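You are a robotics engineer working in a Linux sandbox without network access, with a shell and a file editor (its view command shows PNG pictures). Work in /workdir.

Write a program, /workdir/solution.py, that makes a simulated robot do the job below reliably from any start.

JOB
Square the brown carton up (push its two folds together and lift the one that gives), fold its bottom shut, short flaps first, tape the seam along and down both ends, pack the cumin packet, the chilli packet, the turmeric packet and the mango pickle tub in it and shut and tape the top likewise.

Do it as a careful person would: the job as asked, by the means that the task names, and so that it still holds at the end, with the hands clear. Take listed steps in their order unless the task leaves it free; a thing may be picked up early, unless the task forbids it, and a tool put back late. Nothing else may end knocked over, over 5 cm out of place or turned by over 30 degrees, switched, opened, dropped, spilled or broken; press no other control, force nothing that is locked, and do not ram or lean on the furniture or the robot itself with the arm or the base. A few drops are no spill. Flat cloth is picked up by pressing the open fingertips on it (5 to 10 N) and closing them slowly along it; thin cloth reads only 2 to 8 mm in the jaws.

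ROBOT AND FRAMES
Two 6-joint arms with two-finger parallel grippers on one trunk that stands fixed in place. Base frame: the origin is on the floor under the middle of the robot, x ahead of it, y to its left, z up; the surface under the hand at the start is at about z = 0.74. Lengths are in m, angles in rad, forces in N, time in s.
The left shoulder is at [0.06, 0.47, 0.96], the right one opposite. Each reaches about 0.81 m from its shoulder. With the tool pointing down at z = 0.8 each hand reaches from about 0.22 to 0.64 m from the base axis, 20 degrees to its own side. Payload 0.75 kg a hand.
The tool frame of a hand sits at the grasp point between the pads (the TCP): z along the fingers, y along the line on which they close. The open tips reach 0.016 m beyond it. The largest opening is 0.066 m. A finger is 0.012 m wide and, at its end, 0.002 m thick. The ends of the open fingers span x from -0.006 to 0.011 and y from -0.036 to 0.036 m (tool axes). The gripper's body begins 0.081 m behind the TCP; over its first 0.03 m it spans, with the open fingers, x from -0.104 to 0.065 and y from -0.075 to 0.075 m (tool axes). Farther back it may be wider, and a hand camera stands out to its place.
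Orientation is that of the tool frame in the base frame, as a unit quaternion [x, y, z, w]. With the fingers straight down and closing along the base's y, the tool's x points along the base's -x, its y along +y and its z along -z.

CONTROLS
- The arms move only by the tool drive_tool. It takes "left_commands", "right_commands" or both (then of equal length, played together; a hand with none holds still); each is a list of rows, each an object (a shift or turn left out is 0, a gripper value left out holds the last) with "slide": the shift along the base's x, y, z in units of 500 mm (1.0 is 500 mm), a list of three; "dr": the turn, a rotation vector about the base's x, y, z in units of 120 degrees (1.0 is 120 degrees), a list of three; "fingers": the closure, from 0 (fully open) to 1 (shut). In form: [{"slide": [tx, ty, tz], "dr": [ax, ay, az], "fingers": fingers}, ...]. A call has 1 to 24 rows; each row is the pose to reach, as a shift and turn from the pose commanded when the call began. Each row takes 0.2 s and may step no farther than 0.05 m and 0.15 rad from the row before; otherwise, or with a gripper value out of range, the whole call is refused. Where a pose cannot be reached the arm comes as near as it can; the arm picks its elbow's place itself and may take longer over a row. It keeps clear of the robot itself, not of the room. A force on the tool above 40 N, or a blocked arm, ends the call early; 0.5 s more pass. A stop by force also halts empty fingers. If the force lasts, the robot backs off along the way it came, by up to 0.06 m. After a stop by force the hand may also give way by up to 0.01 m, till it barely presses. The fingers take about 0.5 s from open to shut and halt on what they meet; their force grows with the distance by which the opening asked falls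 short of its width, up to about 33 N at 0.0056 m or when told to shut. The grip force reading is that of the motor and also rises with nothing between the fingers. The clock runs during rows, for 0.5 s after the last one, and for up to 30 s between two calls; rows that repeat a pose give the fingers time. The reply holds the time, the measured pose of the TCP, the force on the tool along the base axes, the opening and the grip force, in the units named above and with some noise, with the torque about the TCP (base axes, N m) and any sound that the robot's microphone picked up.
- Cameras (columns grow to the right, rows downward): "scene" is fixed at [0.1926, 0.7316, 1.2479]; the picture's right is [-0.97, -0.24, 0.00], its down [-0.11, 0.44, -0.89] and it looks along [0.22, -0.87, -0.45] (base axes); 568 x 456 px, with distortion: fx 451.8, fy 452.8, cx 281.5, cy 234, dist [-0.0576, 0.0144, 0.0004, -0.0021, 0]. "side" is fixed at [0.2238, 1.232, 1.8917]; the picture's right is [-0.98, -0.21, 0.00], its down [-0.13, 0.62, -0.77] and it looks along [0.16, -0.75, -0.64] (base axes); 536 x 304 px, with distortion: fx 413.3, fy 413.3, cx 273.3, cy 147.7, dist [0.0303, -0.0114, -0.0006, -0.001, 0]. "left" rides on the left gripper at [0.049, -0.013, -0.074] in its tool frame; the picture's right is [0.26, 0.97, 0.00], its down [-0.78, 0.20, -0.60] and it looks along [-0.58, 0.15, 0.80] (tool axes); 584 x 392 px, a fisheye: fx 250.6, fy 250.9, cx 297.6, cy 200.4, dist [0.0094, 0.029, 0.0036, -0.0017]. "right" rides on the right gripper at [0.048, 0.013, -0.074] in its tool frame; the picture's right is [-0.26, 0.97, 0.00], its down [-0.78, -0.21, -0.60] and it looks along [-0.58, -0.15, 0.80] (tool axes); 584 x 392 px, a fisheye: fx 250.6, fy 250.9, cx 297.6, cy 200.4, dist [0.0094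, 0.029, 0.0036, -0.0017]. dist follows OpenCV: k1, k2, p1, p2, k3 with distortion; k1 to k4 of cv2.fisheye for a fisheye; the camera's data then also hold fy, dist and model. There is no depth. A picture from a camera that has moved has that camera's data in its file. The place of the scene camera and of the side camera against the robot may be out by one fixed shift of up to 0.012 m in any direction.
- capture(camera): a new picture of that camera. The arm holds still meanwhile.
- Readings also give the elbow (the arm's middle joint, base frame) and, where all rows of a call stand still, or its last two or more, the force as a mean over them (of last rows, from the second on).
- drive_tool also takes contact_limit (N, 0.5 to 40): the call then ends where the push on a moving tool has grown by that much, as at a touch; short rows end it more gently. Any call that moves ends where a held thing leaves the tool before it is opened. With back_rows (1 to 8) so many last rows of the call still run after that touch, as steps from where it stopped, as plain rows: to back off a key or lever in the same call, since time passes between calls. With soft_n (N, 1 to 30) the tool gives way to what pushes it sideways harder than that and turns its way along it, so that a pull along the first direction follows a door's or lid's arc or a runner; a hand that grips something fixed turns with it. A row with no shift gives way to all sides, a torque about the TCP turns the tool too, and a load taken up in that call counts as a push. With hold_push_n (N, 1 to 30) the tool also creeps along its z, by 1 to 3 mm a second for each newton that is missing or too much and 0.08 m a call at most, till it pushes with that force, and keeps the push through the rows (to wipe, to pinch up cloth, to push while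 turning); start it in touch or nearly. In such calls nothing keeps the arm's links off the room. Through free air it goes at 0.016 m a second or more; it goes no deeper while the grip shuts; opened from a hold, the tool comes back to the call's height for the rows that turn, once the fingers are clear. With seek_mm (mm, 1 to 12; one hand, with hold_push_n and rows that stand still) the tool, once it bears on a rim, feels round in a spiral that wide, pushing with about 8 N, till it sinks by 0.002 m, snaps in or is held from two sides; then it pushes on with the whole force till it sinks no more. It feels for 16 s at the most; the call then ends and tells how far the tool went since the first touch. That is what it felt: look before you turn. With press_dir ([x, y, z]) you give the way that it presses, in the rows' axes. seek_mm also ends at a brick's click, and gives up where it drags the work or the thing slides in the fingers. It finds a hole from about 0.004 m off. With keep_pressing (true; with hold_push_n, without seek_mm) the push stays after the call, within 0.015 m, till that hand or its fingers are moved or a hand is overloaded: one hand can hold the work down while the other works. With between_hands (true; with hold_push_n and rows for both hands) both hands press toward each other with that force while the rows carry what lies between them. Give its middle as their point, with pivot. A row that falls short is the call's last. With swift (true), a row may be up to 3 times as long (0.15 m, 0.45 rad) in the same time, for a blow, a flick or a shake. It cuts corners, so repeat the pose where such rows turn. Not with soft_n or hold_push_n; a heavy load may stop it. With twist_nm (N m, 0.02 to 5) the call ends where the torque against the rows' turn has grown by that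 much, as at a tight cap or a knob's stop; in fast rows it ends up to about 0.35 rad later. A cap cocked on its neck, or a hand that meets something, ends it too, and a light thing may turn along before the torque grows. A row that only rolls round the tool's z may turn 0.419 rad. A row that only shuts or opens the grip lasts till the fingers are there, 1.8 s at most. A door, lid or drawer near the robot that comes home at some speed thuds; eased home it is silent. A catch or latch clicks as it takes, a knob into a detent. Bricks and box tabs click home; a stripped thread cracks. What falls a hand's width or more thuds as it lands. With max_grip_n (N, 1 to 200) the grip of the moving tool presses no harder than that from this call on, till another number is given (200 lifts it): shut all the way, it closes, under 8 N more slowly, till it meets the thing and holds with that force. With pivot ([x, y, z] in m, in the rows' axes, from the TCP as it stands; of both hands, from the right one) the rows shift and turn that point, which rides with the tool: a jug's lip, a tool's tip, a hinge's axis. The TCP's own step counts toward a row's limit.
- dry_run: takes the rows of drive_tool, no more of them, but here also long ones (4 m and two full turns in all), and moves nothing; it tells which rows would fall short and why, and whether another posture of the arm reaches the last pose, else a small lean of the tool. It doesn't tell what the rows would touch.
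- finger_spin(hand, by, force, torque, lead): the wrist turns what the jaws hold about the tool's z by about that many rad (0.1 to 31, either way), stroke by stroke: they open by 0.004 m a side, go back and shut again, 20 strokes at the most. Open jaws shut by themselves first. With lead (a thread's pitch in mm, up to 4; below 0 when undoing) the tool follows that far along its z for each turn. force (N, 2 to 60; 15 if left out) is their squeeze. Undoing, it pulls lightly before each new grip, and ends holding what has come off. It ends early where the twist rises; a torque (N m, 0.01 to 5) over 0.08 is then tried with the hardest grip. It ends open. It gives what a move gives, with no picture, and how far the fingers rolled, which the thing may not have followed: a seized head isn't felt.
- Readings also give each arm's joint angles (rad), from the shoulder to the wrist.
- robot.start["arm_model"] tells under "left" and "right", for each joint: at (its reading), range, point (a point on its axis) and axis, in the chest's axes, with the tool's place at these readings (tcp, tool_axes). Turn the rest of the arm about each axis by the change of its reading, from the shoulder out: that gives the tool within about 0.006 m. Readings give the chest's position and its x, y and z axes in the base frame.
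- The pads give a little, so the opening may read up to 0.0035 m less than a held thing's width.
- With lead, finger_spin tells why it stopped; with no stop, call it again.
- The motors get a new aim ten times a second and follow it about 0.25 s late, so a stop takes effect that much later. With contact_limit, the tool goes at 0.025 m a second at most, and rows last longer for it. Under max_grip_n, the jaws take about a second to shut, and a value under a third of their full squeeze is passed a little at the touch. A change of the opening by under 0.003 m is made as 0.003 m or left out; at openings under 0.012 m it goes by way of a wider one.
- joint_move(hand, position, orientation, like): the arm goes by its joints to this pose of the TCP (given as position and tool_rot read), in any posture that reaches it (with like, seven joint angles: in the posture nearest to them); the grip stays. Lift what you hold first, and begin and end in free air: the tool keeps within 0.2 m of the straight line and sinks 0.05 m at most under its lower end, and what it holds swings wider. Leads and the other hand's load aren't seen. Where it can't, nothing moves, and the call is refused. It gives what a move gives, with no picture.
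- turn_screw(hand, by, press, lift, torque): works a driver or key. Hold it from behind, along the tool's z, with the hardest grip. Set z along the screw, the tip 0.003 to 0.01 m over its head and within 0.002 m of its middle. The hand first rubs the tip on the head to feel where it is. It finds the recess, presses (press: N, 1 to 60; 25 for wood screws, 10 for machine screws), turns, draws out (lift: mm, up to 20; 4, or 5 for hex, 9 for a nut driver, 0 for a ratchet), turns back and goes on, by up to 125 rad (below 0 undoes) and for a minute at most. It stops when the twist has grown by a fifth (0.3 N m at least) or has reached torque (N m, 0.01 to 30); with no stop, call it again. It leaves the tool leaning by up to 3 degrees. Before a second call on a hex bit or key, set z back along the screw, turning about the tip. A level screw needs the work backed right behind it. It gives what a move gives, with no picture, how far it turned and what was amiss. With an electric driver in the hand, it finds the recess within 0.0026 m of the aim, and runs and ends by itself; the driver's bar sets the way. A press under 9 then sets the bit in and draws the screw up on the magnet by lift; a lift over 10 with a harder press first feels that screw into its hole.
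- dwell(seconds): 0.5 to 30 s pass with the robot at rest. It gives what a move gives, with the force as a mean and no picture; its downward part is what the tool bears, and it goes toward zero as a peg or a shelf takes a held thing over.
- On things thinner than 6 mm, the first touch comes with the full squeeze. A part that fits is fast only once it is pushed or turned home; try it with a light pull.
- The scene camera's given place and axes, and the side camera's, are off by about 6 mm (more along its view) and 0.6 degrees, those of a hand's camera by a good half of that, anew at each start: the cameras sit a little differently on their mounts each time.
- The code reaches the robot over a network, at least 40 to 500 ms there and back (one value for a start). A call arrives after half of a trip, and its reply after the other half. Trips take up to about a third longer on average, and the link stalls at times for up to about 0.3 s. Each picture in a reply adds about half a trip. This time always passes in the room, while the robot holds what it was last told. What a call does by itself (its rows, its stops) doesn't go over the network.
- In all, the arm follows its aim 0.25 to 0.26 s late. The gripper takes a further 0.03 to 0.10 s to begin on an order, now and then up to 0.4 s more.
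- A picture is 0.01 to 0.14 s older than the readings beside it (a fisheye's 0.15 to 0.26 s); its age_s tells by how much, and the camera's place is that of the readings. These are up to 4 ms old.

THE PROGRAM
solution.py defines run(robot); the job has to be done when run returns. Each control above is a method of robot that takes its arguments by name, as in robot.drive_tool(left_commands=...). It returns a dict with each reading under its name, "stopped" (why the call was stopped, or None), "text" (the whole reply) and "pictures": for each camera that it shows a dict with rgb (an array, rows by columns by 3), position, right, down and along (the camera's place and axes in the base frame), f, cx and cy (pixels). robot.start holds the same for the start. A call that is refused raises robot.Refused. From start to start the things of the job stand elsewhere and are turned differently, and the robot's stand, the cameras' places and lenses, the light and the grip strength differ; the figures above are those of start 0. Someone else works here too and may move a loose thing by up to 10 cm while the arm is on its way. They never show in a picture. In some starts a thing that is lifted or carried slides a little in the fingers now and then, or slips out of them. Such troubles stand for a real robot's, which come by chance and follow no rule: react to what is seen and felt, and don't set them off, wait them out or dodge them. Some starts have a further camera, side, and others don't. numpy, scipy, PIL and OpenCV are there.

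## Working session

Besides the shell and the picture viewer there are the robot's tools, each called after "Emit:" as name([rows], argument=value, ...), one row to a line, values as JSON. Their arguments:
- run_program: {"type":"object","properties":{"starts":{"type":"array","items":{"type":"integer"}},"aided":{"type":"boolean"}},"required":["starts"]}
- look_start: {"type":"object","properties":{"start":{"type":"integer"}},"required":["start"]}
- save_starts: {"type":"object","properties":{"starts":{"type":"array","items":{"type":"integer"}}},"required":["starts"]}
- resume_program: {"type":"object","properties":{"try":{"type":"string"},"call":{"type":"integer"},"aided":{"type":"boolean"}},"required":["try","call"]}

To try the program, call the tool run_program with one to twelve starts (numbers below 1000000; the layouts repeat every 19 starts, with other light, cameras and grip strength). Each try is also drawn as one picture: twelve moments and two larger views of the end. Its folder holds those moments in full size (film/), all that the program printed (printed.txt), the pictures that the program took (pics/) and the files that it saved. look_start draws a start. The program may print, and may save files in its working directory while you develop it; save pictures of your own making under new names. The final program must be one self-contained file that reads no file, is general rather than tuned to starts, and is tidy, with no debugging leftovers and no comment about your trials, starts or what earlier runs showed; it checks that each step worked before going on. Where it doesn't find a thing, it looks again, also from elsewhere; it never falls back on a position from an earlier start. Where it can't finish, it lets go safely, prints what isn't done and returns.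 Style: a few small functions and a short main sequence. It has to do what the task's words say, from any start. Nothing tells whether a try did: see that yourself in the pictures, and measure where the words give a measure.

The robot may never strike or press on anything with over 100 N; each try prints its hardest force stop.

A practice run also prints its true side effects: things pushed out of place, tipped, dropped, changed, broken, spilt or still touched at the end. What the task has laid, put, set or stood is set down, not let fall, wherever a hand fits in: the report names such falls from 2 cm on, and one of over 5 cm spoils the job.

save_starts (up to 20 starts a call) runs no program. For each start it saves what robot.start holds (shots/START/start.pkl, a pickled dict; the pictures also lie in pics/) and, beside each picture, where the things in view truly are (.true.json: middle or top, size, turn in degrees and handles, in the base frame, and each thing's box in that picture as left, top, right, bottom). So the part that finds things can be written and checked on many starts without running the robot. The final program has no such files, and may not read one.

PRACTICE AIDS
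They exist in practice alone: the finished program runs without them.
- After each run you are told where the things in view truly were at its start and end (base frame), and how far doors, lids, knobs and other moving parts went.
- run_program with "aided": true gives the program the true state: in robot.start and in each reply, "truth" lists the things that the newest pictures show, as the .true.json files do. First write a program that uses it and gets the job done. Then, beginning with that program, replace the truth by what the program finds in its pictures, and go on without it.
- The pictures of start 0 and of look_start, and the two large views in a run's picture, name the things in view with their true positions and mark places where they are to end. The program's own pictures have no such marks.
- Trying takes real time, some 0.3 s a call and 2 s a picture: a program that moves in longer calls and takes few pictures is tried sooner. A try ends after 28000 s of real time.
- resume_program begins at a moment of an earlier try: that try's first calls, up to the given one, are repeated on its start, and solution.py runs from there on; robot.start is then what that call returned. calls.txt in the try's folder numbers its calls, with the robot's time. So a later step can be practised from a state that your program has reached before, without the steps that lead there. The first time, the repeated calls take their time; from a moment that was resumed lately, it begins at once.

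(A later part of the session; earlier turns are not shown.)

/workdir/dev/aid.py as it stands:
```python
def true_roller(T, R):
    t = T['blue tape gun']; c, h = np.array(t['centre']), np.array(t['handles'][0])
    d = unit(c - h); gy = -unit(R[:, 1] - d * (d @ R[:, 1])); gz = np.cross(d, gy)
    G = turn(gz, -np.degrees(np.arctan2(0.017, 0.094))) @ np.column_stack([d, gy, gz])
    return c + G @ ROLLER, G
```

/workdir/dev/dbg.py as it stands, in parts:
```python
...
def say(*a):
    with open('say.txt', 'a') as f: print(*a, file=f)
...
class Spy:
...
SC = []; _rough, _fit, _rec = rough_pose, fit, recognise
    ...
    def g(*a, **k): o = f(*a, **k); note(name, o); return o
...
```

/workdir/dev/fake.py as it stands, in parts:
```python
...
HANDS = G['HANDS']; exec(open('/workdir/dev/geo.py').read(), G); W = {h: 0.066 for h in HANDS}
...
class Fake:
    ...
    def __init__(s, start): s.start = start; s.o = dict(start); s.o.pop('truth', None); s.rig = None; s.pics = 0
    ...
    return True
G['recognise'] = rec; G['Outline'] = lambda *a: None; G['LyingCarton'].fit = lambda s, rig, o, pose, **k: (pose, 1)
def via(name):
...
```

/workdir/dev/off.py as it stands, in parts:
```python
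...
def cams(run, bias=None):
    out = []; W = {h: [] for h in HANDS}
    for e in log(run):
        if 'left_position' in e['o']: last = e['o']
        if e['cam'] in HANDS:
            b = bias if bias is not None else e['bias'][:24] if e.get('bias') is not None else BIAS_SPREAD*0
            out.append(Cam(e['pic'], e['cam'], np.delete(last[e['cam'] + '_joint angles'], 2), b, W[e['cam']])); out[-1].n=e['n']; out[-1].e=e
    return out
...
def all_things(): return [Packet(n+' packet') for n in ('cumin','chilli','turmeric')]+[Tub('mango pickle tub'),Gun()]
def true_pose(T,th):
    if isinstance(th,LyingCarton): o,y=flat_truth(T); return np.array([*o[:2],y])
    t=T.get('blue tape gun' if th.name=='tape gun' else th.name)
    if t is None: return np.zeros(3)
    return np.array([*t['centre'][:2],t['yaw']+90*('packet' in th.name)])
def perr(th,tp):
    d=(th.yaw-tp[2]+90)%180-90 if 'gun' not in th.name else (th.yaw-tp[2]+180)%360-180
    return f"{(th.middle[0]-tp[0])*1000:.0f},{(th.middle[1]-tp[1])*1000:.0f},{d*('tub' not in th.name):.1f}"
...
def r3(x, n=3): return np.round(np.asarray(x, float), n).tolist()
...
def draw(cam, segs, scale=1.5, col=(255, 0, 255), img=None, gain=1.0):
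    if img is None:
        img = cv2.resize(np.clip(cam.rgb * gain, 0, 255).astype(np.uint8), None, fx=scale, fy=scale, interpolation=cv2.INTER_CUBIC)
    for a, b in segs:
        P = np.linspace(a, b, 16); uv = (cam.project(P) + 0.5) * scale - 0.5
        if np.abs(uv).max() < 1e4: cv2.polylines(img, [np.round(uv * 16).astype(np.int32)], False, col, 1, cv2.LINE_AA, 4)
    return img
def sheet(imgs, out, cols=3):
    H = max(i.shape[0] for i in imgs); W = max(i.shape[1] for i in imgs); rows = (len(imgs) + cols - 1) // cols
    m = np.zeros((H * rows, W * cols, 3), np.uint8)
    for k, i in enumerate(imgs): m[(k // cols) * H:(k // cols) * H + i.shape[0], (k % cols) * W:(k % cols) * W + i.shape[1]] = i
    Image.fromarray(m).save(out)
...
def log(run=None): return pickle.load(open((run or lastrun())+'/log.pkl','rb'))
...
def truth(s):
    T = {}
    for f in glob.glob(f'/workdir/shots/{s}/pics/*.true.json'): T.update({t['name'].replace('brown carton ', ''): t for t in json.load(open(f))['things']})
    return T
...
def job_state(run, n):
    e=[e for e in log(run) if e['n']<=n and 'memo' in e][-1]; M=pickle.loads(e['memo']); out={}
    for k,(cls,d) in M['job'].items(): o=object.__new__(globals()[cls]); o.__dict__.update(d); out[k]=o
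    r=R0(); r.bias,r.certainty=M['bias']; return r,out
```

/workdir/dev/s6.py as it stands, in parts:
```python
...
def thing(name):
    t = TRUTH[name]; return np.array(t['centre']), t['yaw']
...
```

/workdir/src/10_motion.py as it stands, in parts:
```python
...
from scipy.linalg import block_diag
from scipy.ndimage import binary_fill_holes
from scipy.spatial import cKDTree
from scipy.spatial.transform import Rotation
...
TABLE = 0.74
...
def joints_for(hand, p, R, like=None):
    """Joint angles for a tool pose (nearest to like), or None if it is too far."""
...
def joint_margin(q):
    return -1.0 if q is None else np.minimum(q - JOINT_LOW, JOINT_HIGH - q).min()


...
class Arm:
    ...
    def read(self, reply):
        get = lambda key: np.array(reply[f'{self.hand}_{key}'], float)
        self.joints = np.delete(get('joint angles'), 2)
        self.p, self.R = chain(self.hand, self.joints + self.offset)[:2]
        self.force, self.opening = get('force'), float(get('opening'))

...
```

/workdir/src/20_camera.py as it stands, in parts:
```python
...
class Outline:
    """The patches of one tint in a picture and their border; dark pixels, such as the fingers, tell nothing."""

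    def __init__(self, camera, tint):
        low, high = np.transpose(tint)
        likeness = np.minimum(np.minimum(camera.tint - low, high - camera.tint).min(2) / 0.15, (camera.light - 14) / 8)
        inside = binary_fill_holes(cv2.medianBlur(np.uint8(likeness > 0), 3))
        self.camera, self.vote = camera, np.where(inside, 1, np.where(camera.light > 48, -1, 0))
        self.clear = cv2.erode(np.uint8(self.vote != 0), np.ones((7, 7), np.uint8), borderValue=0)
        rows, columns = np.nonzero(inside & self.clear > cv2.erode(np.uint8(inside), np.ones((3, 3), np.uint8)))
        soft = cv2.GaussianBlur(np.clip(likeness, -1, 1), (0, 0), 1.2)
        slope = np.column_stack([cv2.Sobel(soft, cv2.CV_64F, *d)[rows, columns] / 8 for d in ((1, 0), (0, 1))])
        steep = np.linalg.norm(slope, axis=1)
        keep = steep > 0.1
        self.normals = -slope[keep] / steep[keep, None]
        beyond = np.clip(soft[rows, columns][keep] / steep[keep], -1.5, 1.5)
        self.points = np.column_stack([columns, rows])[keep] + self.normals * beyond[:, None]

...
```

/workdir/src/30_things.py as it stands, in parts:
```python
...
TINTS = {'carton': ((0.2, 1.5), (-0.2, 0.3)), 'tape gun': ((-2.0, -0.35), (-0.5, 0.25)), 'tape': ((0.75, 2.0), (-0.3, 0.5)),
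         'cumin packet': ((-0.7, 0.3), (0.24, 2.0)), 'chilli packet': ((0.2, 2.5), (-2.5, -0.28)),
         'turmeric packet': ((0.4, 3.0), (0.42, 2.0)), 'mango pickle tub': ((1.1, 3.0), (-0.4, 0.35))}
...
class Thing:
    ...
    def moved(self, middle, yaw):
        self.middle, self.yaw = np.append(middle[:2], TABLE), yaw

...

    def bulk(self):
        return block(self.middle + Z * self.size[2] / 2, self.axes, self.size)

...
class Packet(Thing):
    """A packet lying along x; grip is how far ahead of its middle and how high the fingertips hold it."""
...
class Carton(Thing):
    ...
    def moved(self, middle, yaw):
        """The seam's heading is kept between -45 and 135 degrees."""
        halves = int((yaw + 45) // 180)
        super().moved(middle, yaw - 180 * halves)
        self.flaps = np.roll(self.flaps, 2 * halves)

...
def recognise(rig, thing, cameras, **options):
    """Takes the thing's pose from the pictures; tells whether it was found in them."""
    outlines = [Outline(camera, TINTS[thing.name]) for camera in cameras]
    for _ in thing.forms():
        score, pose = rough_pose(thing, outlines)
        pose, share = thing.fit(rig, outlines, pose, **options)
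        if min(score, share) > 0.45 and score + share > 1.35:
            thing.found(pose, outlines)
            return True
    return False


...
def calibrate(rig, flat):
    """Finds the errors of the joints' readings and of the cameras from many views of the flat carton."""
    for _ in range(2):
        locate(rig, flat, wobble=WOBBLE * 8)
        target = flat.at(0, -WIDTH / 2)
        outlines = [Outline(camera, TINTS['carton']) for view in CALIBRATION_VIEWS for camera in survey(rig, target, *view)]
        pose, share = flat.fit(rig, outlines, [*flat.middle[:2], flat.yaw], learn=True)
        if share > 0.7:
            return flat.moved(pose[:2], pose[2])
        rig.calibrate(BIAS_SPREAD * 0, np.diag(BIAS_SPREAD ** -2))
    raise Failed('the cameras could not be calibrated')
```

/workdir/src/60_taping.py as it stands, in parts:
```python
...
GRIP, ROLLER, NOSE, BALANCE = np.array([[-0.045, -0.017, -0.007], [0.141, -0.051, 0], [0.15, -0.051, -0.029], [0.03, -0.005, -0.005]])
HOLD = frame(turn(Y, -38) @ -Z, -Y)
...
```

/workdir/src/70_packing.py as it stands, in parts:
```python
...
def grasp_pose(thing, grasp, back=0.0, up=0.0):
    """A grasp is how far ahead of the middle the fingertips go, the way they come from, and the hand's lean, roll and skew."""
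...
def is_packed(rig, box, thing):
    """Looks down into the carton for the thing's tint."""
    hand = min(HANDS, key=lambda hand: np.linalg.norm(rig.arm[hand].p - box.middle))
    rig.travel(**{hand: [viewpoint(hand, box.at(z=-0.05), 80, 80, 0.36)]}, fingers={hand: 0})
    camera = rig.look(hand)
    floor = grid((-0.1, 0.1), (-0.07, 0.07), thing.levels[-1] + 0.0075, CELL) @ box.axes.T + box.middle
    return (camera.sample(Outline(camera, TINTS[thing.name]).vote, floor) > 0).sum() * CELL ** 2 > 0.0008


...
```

```bash
cd /workdir && python3 dev/tp.py 059 | sed -E 's/c-?[0-9]+o/o/g' | cut -c1-760
```

```text
059_start0
#151(25,-20)m(24,-20,-30)t(24,-25,37)l-17o2 #152(15,-62)m(12,-62,6)t(14,-67,2)l-17o2 #153(-3,-62)m(-9,-64,9)t(0,-74,-3)l-14o2 #154(-3,-12)m(-14,-10,8)t(1,-22,-5)l-13o2rr #155(-18,-0)m(-20,4,8)t(-4,-7,-4)l-9o2 #156(-18,4)m(-20,9,7)t(-11,-1,-4)l-10o2 #157(-75,-2)m(-67,5,7)t(-66,0,-9)l2o2rrr #162(-6,-0)m(-12,-2,3)t(-19,-1,6)l56o2rrrrr #163(6,-18)m(6,-21,3)t(1,-21,6)l56o2 #164(-2,-60)m(-8,-62,4)t(3,-77,17)l55o3rr #165(28,-55)m(27,-55,2)t(47,-66,20)l32o3SNAP
059_start13
#150(25,-20)m(24,-19,-30)t(23,-18,1)l-16o2 #151(15,-62)m(13,-59,8)t(12,-63,-36)l-16o2 #152(-3,-62)m(-16,-67,7)t(1,-81,-38)l-10o3 #153(-3,-12)m(-18,-11,8)t(2,-25,-43)l-9o4 #154(20,-20)m(26,-22,2)t(28,-29,-33)l-15o2 #155(15,-62)m(17,-62,5)t(17,-68,-37)l-15o2 #156(-3,-62)m(-23,-67,9)t(3,-85,-41)l-8o4 #157(-3,-12)m(-30,-11,11)t(1,-32,-42)l-7o5 #158(20,-20)m(21,-21,3)t(24,-33,-31)l-14o2
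#192(25,-20)m(23,-17,-30)t(25,-19,-1)l-15o2 #193(15,-62)m(12,-60,6)t(13,-63,-37)l-16o2 #194(-3,-62)m(-17,-67,8)t(1,-77,-42)l-10o3 #195(-3,-12)m(-19,-12,10)t(2,-23,-45)l-9o4 #196(20,-20)m(26,-20,5)t(28,-26,-37)l-15o2 #197(15,-62)m(19,-63,5)t(21,-69,-38)l-15o2 #198(-3,-62)m(-26,-68,8)t(2,-88,-40)l-8o4 #199(-3,-12)m(-28,-11,10)t(2,-33,-44)l-7o5 #200(20,-20)m(22,-20,4)t(23,-33,-31)l-15o2
#234(25,-20)m(25,-17,-33)t(24,-19,12)l-16o2 #235(15,-62)m(12,-61,7)t(11,-62,-27)l-16o2 #236(-3,-62)m(-16,-68,8)t(2,-78,-33)l-10o3 #237(-3,-12)m(-19,-10,10)t(2,-22,-35)l-9o4 #238(20,-20)m(25,-20,6)t(26,-25,-31)l-15o2 #239(15,-62)m(17,-63,7)t(18,-67,-30)l-15o2 #240(-3,-62)m(-27,-66,8)t(3,-84,-33)l-7o4 #241(-3,-12)m(-31,-10,9)t(1,-29,-32)l-6o5 #242(20,-20)m(22,-18,3)t(24,-27,-26)l-15o2
059_start16
#151(25,-20)m(23,-20,-32)t(23,-22,31)l-16o2 #152(15,-62)m(16,-61,6)t(15,-63,-6)l-17o2 #153(-3,-62)m(-9,-64,6)t(1,-71,-8)l-13o2 #154(-3,-12)m(-14,-11,9)t(0,-23,-12)l-11o3rr #155(-18,-0)m(-18,5,9)t(-10,-3,-13)l-9o2r #156(-18,4)m(-31,7,8)t(-28,-0,-11)l-12o2 #157(-75,-2)m(-68,5,9)t(-67,0,-8)l3o2rr #162(-6,-0)m(-4,-4,6)t(-10,-2,-3)l56o2rrrrr #163(6,-18)m(7,-21,6)t(2,-20,-3)l57o2 #164(-2,-60)m(-6,-63,7)t(3,-74,-1)l57o3rr #165(28,-55)m(30,-55,6)t(41,-63,-3)l36o2SNAP
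059_start2
#150(25,-20)m(23,-20,-33)t(24,-17,23)l-16o2 #151(15,-62)m(13,-59,7)t(15,-57,-16)l-16o2 #152(-3,-62)m(-10,-67,8)t(1,-71,-16)l-12o2 #153(-3,-12)m(-15,-11,9)t(2,-18,-19)l-11o3 #154(20,-20)m(25,-21,4)t(29,-23,-15)l-15o2 #155(15,-62)m(18,-63,6)t(22,-65,-19)l-15o2 #156(-3,-62)m(-23,-65,8)t(1,-78,-19)l-8o4 #157(-3,-12)m(-28,-11,9)t(4,-26,-19)l-7o4rr #158(-18,-0)m(-21,6,9)t(-11,-1,-20)l-9o2 #159(-75,-2)m(-70,3,7)t(-72,-0,-13)l2o2SNAPr #164(-6,-0)m(-3,-5,5)t(-9,-2,-7)l57o2rrrrr #165(17,100)m(19,98,-27)t(17,97,26)l55o2SNAP
#218(25,-20)m(25,-21,-32)t(28,-22,25)l-15o2 #219(15,-62)m(12,-62,7)t(16,-63,-14)l-16o2 #220(-3,-62)m(-10,-63,9)t(2,-70,-19)l-13o3 #221(-3,-12)m(-14,-7,11)t(1,-16,-22)l-12o3 #222(20,-20)m(26,-17,5)t(31,-21,-19)l-15o2 #223(15,-62)m(19,-63,6)t(22,-66,-20)l-15o2 #224(-3,-62)m(-23,-62,9)t(2,-76,-27)l-8o4 #225(-3,-12)m(-30,-9,11)t(4,-26,-24)l-6o4 #226(20,-20)m(22,-15,6)t(24,-23,-24)l-15o2r #227(29,66)m(30,69,-27)t(32,62,10)l-15o2SNAP
059_start7
#149(25,-20)m(23,-18,-32)t(24,-27,9)l-16o2 #150(15,-62)m(12,-60,6)t(13,-69,-27)l-16o2 #151(-3,-62)m(-14,-68,7)t(2,-84,-32)l-11o3 #152(-3,-12)m(-17,-13,9)t(0,-32,-34)l-10o3 #153(20,-20)m(27,-19,4)t(30,-32,-29)l-15o2 #154(15,-62)m(19,-66,4)t(19,-77,-29)l-16o2 #155(-3,-62)m(-28,-63,9)t(3,-88,-34)l-7o4 #156(-3,-12)m(-31,-8,10)t(2,-33,-32)l-6o5 #157(20,-20)m(22,-16,5)t(23,-31,-34)l-15o2
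#191(25,-20)m(24,-18,-32)t(25,-16,25)l-16o2 #192(15,-62)m(12,-59,6)t(13,-56,-13)l-17o2 #193(-3,-62)m(-12,-69,7)t(1,-73,-16)l-12o3 #194(-3,-12)m(-18,-12,9)t(1,-19,-19)l-11o3 #195(20,-20)m(28,-22,2)t(32,-23,-18)l-15o2 #196(15,-62)m(18,-70,4)t(22,-71,-19)l-15o2 #197(-3,-62)m(-22,-61,9)t(1,-72,-27)l-9o4 #198(-3,-12)m(-24,-2,12)t(1,-14,-30)l-9o4 #199(20,-20)m(21,-12,6)t(23,-16,-22)l-15o2
#232(25,-20)m(26,-16,-31)t(26,-16,26)l-16o2 #233(15,-62)m(12,-60,7)t(14,-62,-11)l-16o2 #234(-3,-62)m(-16,-68,7)t(1,-77,-13)l-11o3 #235(-3,-12)m(-20,-7,10)t(2,-17,-19)l-9o4r #236(-18,-0)m(-19,1,8)t(-2,-7,-16)l-7o3 #237(-18,4)m(-21,5,6)t(-17,1,-15)l-11o2 #238(-75,-2)m(-64,3,9)t(-66,0,-11)l3o2SNAPr #242(-68,48)m(-62,46,-23)t(-61,45,18)l4o2rrr
059_start8
#154(25,-20)m(24,-18,-31)t(25,-16,10)l-16o2 #155(15,-62)m(12,-61,7)t(11,-58,-28)l-17o2 #156(-3,-62)m(-6,-65,9)t(0,-66,-29)l-14o2 #157(-3,-12)m(-10,-13,8)t(-0,-15,-33)l-13o2 #158(20,-20)m(28,-22,2)t(29,-22,-24)l-16o2 #159(15,-62)m(18,-62,6)t(21,-63,-27)l-15o2 #160(-3,-62)m(-18,-68,8)t(2,-76,-30)l-9o3 #161(-3,-12)m(-21,-12,9)t(-1,-21,-35)l-11o3 #162(20,-20)m(20,-18,3)t(25,-21,-29)l-15o2
#195(25,-20)m(25,-18,-32)t(24,-17,8)l-16o2 #196(15,-62)m(13,-60,7)t(14,-60,-31)l-16o2 #197(-3,-62)m(-7,-67,9)t(2,-71,-32)l-13o2 #198(-3,-12)m(-12,-13,10)t(2,-20,-36)l-12o2 #199(20,-20)m(26,-23,3)t(30,-25,-27)l-15o2 #200(15,-62)m(19,-61,6)t(21,-63,-31)l-15o2 #201(-3,-62)m(-19,-68,8)t(-0,-78,-35)l-10o3 #202(-3,-12)m(-24,-15,10)t(1,-28,-32)l-9o4 #203(20,-20)m(22,-24,3)t(25,-31,-20)l-15o2
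```

```bash
cd /workdir && cat > dev/pv.py <<'EOF'
# pv.py RUN... : the gun in the hand: droop (deg, + toward the side it lay on), shift of the grip (mm along, up), nose height
exec(open('/workdir/dev/off.py').read()); exec(open('/workdir/dev/aid.py').read())
for run in sorted(sum([glob.glob(f'/workdir/runs/{a}*') for a in sys.argv[1:] if a[0] == '0'], [])):
    print(run.split('/')[-1]); out = []; names = {int(l.split()[0][1:]): l.split()[2] for l in open(run + '/say.txt') if l[0] == '#'}; last = None
    for e in log(run):
        if 'state' not in e or 'right_commands' not in e['kw']: continue
        a = e['state']['right']; T = e['TRUTH']; who = names.get(e['n'], '')
        if not (0.012 < a['opening'] < 0.03 and ('gun' in who or 'tape' in who)):
            if out: print(' '.join(out)); out = []
            continue
        if T['blue tape gun']['n'] < e['n']: continue
        p, G = true_roller(T, a['R']); g = (a['R'] @ HOLD.T).T @ G
        droop = np.degrees(np.arctan2(-g[2, 0], g[0, 0])); c = np.array(T['blue tape gun']['centre']); s = G.T @ (a['p'] - c) - GRIP
        if 'gun' in who: out.append(f"{who[0]}{droop:.0f}({s[0]*1000:.0f},{s[2]*1000:.0f})n{((c + G @ NOSE)[2] - TABLE) * 1000:.0f}" + ('STOP' if e['o']['stopped'] else ''))
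        elif last is None or abs(droop - last) > 1.5: out.append(f"r{droop:.0f}({s[0]*1000:.0f},{s[2]*1000:.0f})")
        last = droop
    if out: print(' '.join(out))
EOF
python3 dev/pv.py 059 054_start7 054_start4 054_start3; grep -A6 -B5 "put_gun  stopped" runs/059_start0/say.txt | cut -c1-170 | head -14
```

```text
054_start3
t1(3,2)n-1 t0(2,-1)n-0 t0(3,-1)n123 r-1(5,-2) r3(2,-0) p7(-1,-2)n7 p5(0,-1)n-3 p-1(3,1)n4
t1(3,-0)n0 t2(2,-3)n-1 t1(2,-3)n122 r-1(3,-3) r3(1,-2) p5(-0,-4)n8 p5(0,-4)n-3 p-1(1,-1)n4
t0(-1,-0)n1 t2(-1,-3)n-3 t2(-0,-4)n119 r-1(1,-4) r3(-1,-2) p6(-4,-4)n7 p5(-2,-3)n-2 p-1(-2,-0)n4
054_start4
t1(11,1)n0 t1(9,11)n-2 t1(6,10)n122 r-1(12,-0) p5(7,9)n5 p7(9,9)n-0 p-2(11,0)n8
t1(15,-1)n0 t2(13,8)n1 t3(9,7)n127 r5(14,-3) r2(14,-4) r5(5,-3) p6(11,6)n11 p6(12,7)n-1 p-1(14,-3)n5
t1(14,-1)n-1 t2(13,10)n2 t1(9,7)n126 r2(5,-2) p4(12,8)n14 p3(12,6)n-0 p-1(14,-2)n4
054_start7
t0(3,-0)n-0 t2(1,2)n-4 t2(0,2)n119 r-6(0,-2) r4(-2,-2) r6(-10,-2) p11(-7,-1)n-0 p10(-4,-1)n2 p-1(-1,-2)n6
t1(9,-0)n-1 t2(5,0)n0 t2(6,2)n124 r-1(5,-3) r4(3,-3) p9(2,-2)n6 p11(3,-1)n-1 p-1(6,-0)n5
t1(3,-1)n-1 t-8(-5,16)n1 t-7(-6,16)n112 r7(-12,9) p10(-15,9)n-2 p8(3,6)n2 p2(13,-1)n-0
059_start0
t-0(-6,-1)n1 t0(-8,-6)n-3 t0(-8,-10)n116
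r-2(-6,-7)
r-6(-6,-6) r-2(-6,-7) r3(-6,-4) p9(-11,-9)n-2 p9(-10,-8)n-0 p2(-12,-6)n1STOP
059_start13
t1(7,1)n-0 t3(5,3)n-3 t8(3,2)n120
p10(-8,-3)n-0 p9(-6,-2)n0 p-2(-2,-3)n8
t1(4,0)n-1 t1(4,2)n0 t7(1,1)n117 r9(-2,-3)
p9(-10,-3)n-0 p6(-7,-3)n1 p-2(-5,-4)n7
t1(3,-1)n-0 t1(1,1)n-1 t6(-1,-0)n115
p9(-7,-3)n1 p9(-4,-4)n1 p-1(-2,-3)n5
059_start16
t1(-2,-0)n-0 t0(-2,-0)n-4 t0(-2,-0)n118
r-4(-1,-0) r-1(-2,-0) p2(-4,-1)n12 p2(-4,-1)n-0 p-1(-3,-0)n4
059_start2
t1(-3,2)n-1 t0(0,-1)n-0 t0(2,-2)n121
r-2(-7,4)
p3(-6,-3)n11 p6(-6,-3)n-1 p-1(-6,1)n4
t1(-4,-0)n0
t1(-3,-1)n-0 t2(-2,-6)n-1 t2(-1,-6)n121 r3(-3,-1) r5(-5,-3)
p10(-8,-9)n4 p10(-7,-9)n0 p-1(-9,-3)n4
059_start7
t0(3,0)n-0 t2(1,2)n-4 t2(-0,2)n118 r5(-9,-2) r8(-16,-5)
p10(-13,-2)n-1 p9(-10,-2)n-1 p-2(-8,-4)n7
t1(7,-1)n-1 t2(5,-0)n1 t2(4,-0)n124 r5(-0,-4)
p6(-0,-1)n15 p8(0,-2)n-0 p-1(4,-2)n4
t1(5,-0)n1 t1(4,1)n-0 t1(2,1)n118
r-1(-3,-2)
p7(0,-0)n5 p10(1,0)n-2 p-1(4,-1)n5
059_start8
t0(6,0)n-0 t1(5,2)n1 t5(2,1)n120
p7(-0,1)n5 p9(0,1)n-1 p0(3,-0)n2
t1(4,-2)n-0 t1(2,-1)n-2 t8(-1,-3)n117 r7(-2,-5)
p8(-5,-4)n-1 p9(-4,-4)n0 p4(-5,-4)n-0STOP
#167 355s tape_seam L[360,88,983] e[-1,-1,1] 1d F[0,0,-6] o0 C[358,81,866] 155 90   
#168 359s tape_seam R[320,-207,1176] e[3,-4,1] 1d F[6,7,3] o22 C[358,81,866] 155 90   
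#169 365s put_gun R[384,-324,924] e[3,-2,0] 0d F[11,5,-5] o22 C[358,81,866] 155 90   
#170 366s put_gun R[384,-324,893] e[-10,9,19] 1d F[-12,2,29] o22 C[358,81,866] 155 90   
#171 367s put_gun R[384,-324,762] e[-17,8,136] 44d F[-1,-1,-8] o22 C[358,81,866] 155 90   stopped in row 3 (right hand): the force on the tool passed its limit at 53 N (t
put_gun  stopped in row 3 (right hand): the force on the tool passed its limit at 53 N (the readings are from after the stop); the commanded pose is now the measured one
#172 369s withdraw L[361,88,987] e[-1,1,1] 1d F[-7,4,-3] o66 R[368,-316,898] e[-2,3,3] 1d F[-2,-1,0] o66 C[358,81,866] 155 90   
#173 370s draw_back L[365,114,1020] e[-2,0,-6] 1d F[0,-1,-6] o66 C[358,81,866] 155 90   
#174 373s draw_back R[369,-313,1020] e[0,5,7] 1d F[-1,0,-5] o66 C[358,81,866] 155 90   
#175 378s survey L[232,137,1139] e[-2,1,-4] 1d F[1,0,-5] o66 R[232,-121,1139] e[2,4,6] 1d F[-2,-9,-8] o66 C[358,81,866] 155 90   
carton ok [0.96, 0.93] [323,13,-25] vs expected [1,5,1] err [-1,1,0] [90,90,90,90]  
#178 383s is_taped L[234,170,1177] e[-1,0,-2] 0d F[0,-4,1] o66 R[446,-104,952] e[-1,-1,1] 1d F[-14,-12,-4] o66 C[358,81,866] 155 90   
```

```bash
cd /workdir && rm -f tmp/a.png && python3 - <<'EOF'
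exec(open('dev/off.py').read())
C=[c for c in cams('runs/059_start16') if c.n>=209]
print([(c.n,c.hand) for c in C])
ims=[]
for c in C[:4]:
    o=Outline(c,TINTS['turmeric packet']); im=draw(c,[],0.8,gain=1.3)
    for a in o.points: cv2.circle(im,tuple(np.int32(a*0.8)),0,(255,0,255),-1)
    ims.append(im)
sheet(ims,'tmp/a.png',2)
EOF
grep -E "packet|cumin|chilli|turm|mango|plan_grasp|is_packed" runs/059_start0/note.txt runs/059_start16/note.txt | cut -d: -f2- | cut -c1-130
```

```text
[(210, 'left'), (211, 'right'), (213, 'left'), (214, 'right'), (216, 'left'), (217, 'right')]
#213 cumin ok [0.9, 1.0] [513,162,9] vs expected [63,162,9] err [0,-1,0]   
#213 chilli ok [0.86, 0.98] [576,47,11] vs expected [126,47,11] err [0,-2,0]   
#213 turmeric ok [0.82, 0.86] [563,-60,1] vs expected [113,-60,1] err [1,-3,0]   
#213 mango ok [0.89, 0.88] [590,-136,-1] vs expected [140,-136,-1] err [-1,1,6]   
#213 plan_grasp (np.float64(0.24048129289186224), 'left', (0.016, 0, 25, 0, 0))
#217 cumin ok [0.87, 0.96] [511,161,10] vs expected [-2,-1,1] err [-2,-2,1]   
#239 is_packed True
#242 chilli ok [0.83, 0.97] [576,47,11] vs expected [-1,0,0] err [0,-2,0]   
#242 turmeric ok [0.8, 0.79] [562,-60,1] vs expected [-2,0,0] err [0,-3,0]   
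#242 mango ok [0.87, 0.82] [591,-138,-1] vs expected [1,-1,0] err [0,-1,6]   
#242 plan_grasp (np.float64(4.522042276844816), 'left', (0.016, 0, 35, -12, -12))
#246 chilli ok [0.69, 0.68] [625,32,11] vs expected [49,-15,-1] err [-11,-2,0]   
#254 is_packed False
#257 chilli ok [0.81, 0.91] [651,29,12] vs expected [26,-3,1] err [0,-1,0]   
#257 turmeric ok [0.86, 0.85] [562,-59,0] vs expected [0,0,-1] err [0,-2,-1]   
#257 mango ok [0.87, 0.72] [589,-135,-3] vs expected [-2,2,-3] err [-2,2,4]   
#257 plan_grasp (inf, 'left', (0.016, 0, 15, -24, -24))
#257 plan_grasp (inf, 'left', (np.float64(-0.02125), 0, 15, -24, -24))
#257 plan_grasp (inf, 'right', (np.float64(-0.02125), 0, 15, -24, -24))
#257 EXC Failed('the chilli packet is out of reach') ['steps', 'pack', 'ensure', '<lambda>', 'pack', 'draw_near']
#211 cumin ok [0.73, 0.98] [646,114,168] vs expected [196,114,-12] err [2,-3,0]   
#211 chilli ok [0.83, 0.94] [587,33,1] vs expected [137,33,1] err [2,-4,0]   
#211 turmeric NOT FOUND [0.47, 0.76] [450,0,0] vs expected [0,0,0] err [-156,37,-8]   
#211 mango ok [0.89, 0.81] [655,-183,1] vs expected [205,-183,1] err [4,-3,-15]   
#214 turmeric NOT FOUND [0.56, 0.77] [450,0,0] vs expected [0,0,0] err [-156,37,-8]   
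#217 turmeric NOT FOUND [0.4, 0.83] [450,0,0] vs expected [0,0,0] err [-156,37,-8]   
#217 EXC Failed('the turmeric packet was not found') ['steps', 'pack', 'ensure', '<lambda>', 'pack', 'locate']
```

View /workdir/tmp/a.png

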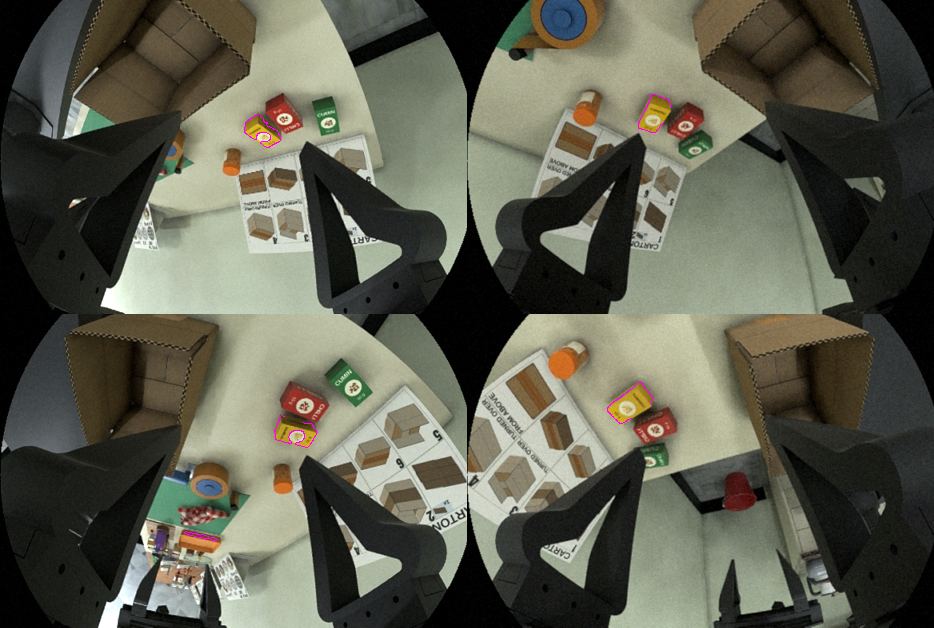

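```bash
cd /workdir && python3 - <<'EOF'
s=open('src/20_camera.py').read()
s=s.replace('''    def __init__(self, camera, tint):
        low, high''','''    def __init__(self, camera, tint, convex=False):
        low, high''')
s=s.replace('''        inside = binary_fill_holes(cv2.medianBlur(np.uint8(likeness > 0), 3))
''','''        inside = cv2.medianBlur(np.uint8(likeness > 0), 3)
        for border in cv2.findContours(inside, cv2.RETR_EXTERNAL, cv2.CHAIN_APPROX_SIMPLE)[0]:
            cv2.fillPoly(inside, [cv2.convexHull(border) if convex else border], 1)
''')
s=s.replace("np.nonzero(inside & self.clear > cv2.erode(np.uint8(inside), np.ones((3, 3), np.uint8)))","np.nonzero(inside & self.clear > cv2.erode(inside, np.ones((3, 3), np.uint8)))")
open('src/20_camera.py','w').write(s)
s=open('src/10_motion.py').read()
s=s.replace("from scipy.ndimage import binary_fill_holes\n","")
open('src/10_motion.py','w').write(s)
s=open('src/30_things.py').read()
s=s.replace('''    def bulk(self):''','''    def outline(self, camera):
        return Outline(camera, TINTS[self.name], isinstance(self, (Packet, Tub)))

    def bulk(self):''')
s=s.replace("outlines = [Outline(camera, TINTS[thing.name]) for camera in cameras]","outlines = [thing.outline(camera) for camera in cameras]")
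s=s.replace("[Outline(camera, TINTS['carton']) for view","[flat.outline(camera) for view")
open('src/30_things.py','w').write(s)
s=open('src/70_packing.py').read()
s=s.replace("Outline(camera, TINTS[thing.name]).vote","thing.outline(camera).vote")
open('src/70_packing.py','w').write(s)
EOF
sed -i "s/G\['Outline'\] = lambda \*a: None/G['Outline'] = lambda *a, **k: None/" dev/fake.py
cat > tmp/t1.py <<'EOF'
exec(open('dev/off.py').read())
_r,_f=rough_pose,fit; SC=[]
def rough_pose(*a): o=_r(*a); SC.append(o[0]); return o
def fit(*a,**k): o=_f(*a,**k); SC.append(o[1]); return o
for run,ns in (('059_start16',(211,214,217)),('059_start0',(213,242,257))):
    C={c.n:c for c in cams('runs/'+run)}
    for n in ns:
        r,J=job_state('runs/'+run,n); s=f'{run} {n}'
        for th in all_things()[:4]:
            SC.clear(); ok=recognise(r,th,[C[n-1],C[n]]); s+=f" | {int(ok)} {r3(SC,2)} {perr(th,true_pose(C[n].e['TRUTH'],th))}"
        print(s)
EOF
python3 tmp/t1.py
cat > tmp/t2.py <<'EOF'
exec(open('dev/off.py').read())
def gc(thing,hand,grasp,others,M,B):
    p, R = grasp_pose(thing, grasp)
    q = joints_for(hand, p, R, np.array([0, 0, 0, 0, 1.0, 0]))
    return not (joint_margin(q) < M or q[4] < B)
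for M,B,leans,skews in ((0.15,0.3,range(15,56,10),range(-24,25,12)),(0.03,0.2,range(15,66,5),range(-30,31,10))):
  print(M)
  for y in (0,0.05,0.1,0.15):
    row=[]
    for yaw in range(-90,90,22):
        best=0
        for x in np.arange(0.56,0.78,0.01):
            t=Packet('cumin packet'); t.moved([x,y],yaw)
            if any(gc(t,h,(-0.021,hd,l,r,s),[],M,B) for h in HANDS for hd in (0,180) for l in leans[::-1] for r in (0,-12,12,-24,24) for s in skews): best=x
            else: break
        row.append(int(best*100+.5))
    print(y,row)
EOF
python3 tmp/t2.py; python3 - <<'EOF'
exec(open('/workdir/dev/off.py').read())
for s in range(19):
    T=truth(s); print(s,[ (int(T[k]['centre'][0]*100+.5),int(T[k]['centre'][1]*100+.5)) for k in T if 'packet' in k or 'tub' in k],end='; ')
EOF
```

```text
059_start16 211 | 1 [0.95, 1.0] 2,-3,-0.2 | 1 [0.92, 0.93] 2,-4,-0.5 | 1 [0.82, 0.73] 3,-3,-0.8 | 1 [0.92, 0.68] 4,-4,-0.0
059_start16 214 | 1 [0.9, 0.99] 3,-3,-0.3 | 1 [0.93, 0.91] 2,-3,-0.8 | 1 [0.91, 0.77] 4,-2,-1.2 | 1 [0.89, 0.68] 2,-3,-0.0
059_start16 217 | 1 [0.89, 1.0] 3,0,0.3 | 1 [0.72, 0.7] 1,-1,0.2 | 1 [0.81, 0.84] 4,0,0.3 | 1 [0.89, 0.88] 7,-0,-0.0
059_start0 213 | 1 [0.92, 1.0] 0,-1,0.2 | 1 [0.93, 1.0] 0,-2,0.3 | 1 [0.85, 0.84] 2,-3,0.0 | 1 [0.91, 0.87] -1,1,0.0
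059_start0 242 | 0 [0.73, 0.0] 113,-82,6.0 | 1 [0.89, 0.98] -0,-2,0.3 | 1 [0.88, 0.8] -0,-3,-0.5 | 1 [0.91, 0.8] -0,-0,0.0
059_start0 257 | 0 [0.68, 0.0] 113,-82,6.0 | 1 [0.86, 0.91] 0,-1,-0.1 | 1 [0.89, 0.85] -1,-2,-1.2 | 1 [0.9, 0.72] -2,2,0.0
0.15
0 [60, 61, 61, 61, 61, 61, 61, 61, 60]
0.05 [63, 65, 65, 65, 65, 63, 60, 60, 63]
0.1 [66, 68, 68, 68, 68, 67, 65, 63, 66]
0.15 [69, 71, 71, 71, 71, 70, 68, 65, 68]
0.03
0 [64, 66, 66, 66, 65, 66, 66, 66, 65]
0.05 [68, 69, 70, 70, 69, 68, 64, 64, 68]
0.1 [71, 72, 72, 72, 72, 71, 69, 66, 70]
0.15 [73, 74, 75, 75, 75, 74, 72, 68, 72]
0 [(51, 16), (58, 5), (56, -5), (59, -13)]; 1 [(59, 12), (59, 4), (59, -4), (58, -13)]; 2 [(58, 19), (59, 9), (57, 0), (56, -9)]; 3 [(61, 12), (61, 4), (61, -3), (64, -12)]; 4 [(57, 15), (57, 3), (54, -4), (61, -12)]; 5 [(60, 14), (58, 6), (59, -2), (60, -14)]; 6 [(66, 21), (62, 14), (59, 1), (58, 29)]; 7 [(66, 27), (57, 19), (64, 7), (63, -10)]; 8 [(59, 7), (59, 0), (59, -9), (65, -17)]; 9 [(65, 13), (53, 5), (63, -5), (65, -14)]; 10 [(52, 13), (58, 2), (60, -6), (62, -19)]; 11 [(63, 13), (59, 4), (56, -4), (63, -15)]; 12 [(63, 13), (59, 4), (62, -4), (59, -14)]; 13 [(61, 20), (59, 9), (55, 0), (59, -9)]; 14 [(62, 15), (62, 5), (61, -4), (62, -11)]; 15 [(56, 14), (59, 4), (61, -4), (64, -18)]; 16 [(64, 12), (59, 4), (61, -3), (65, -17)]; 17 [(61, 12), (59, 4), (59, -4), (64, -12)]; 18 [(58, 11), (59, 0), (56, -16), (63, -17)]; 
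```

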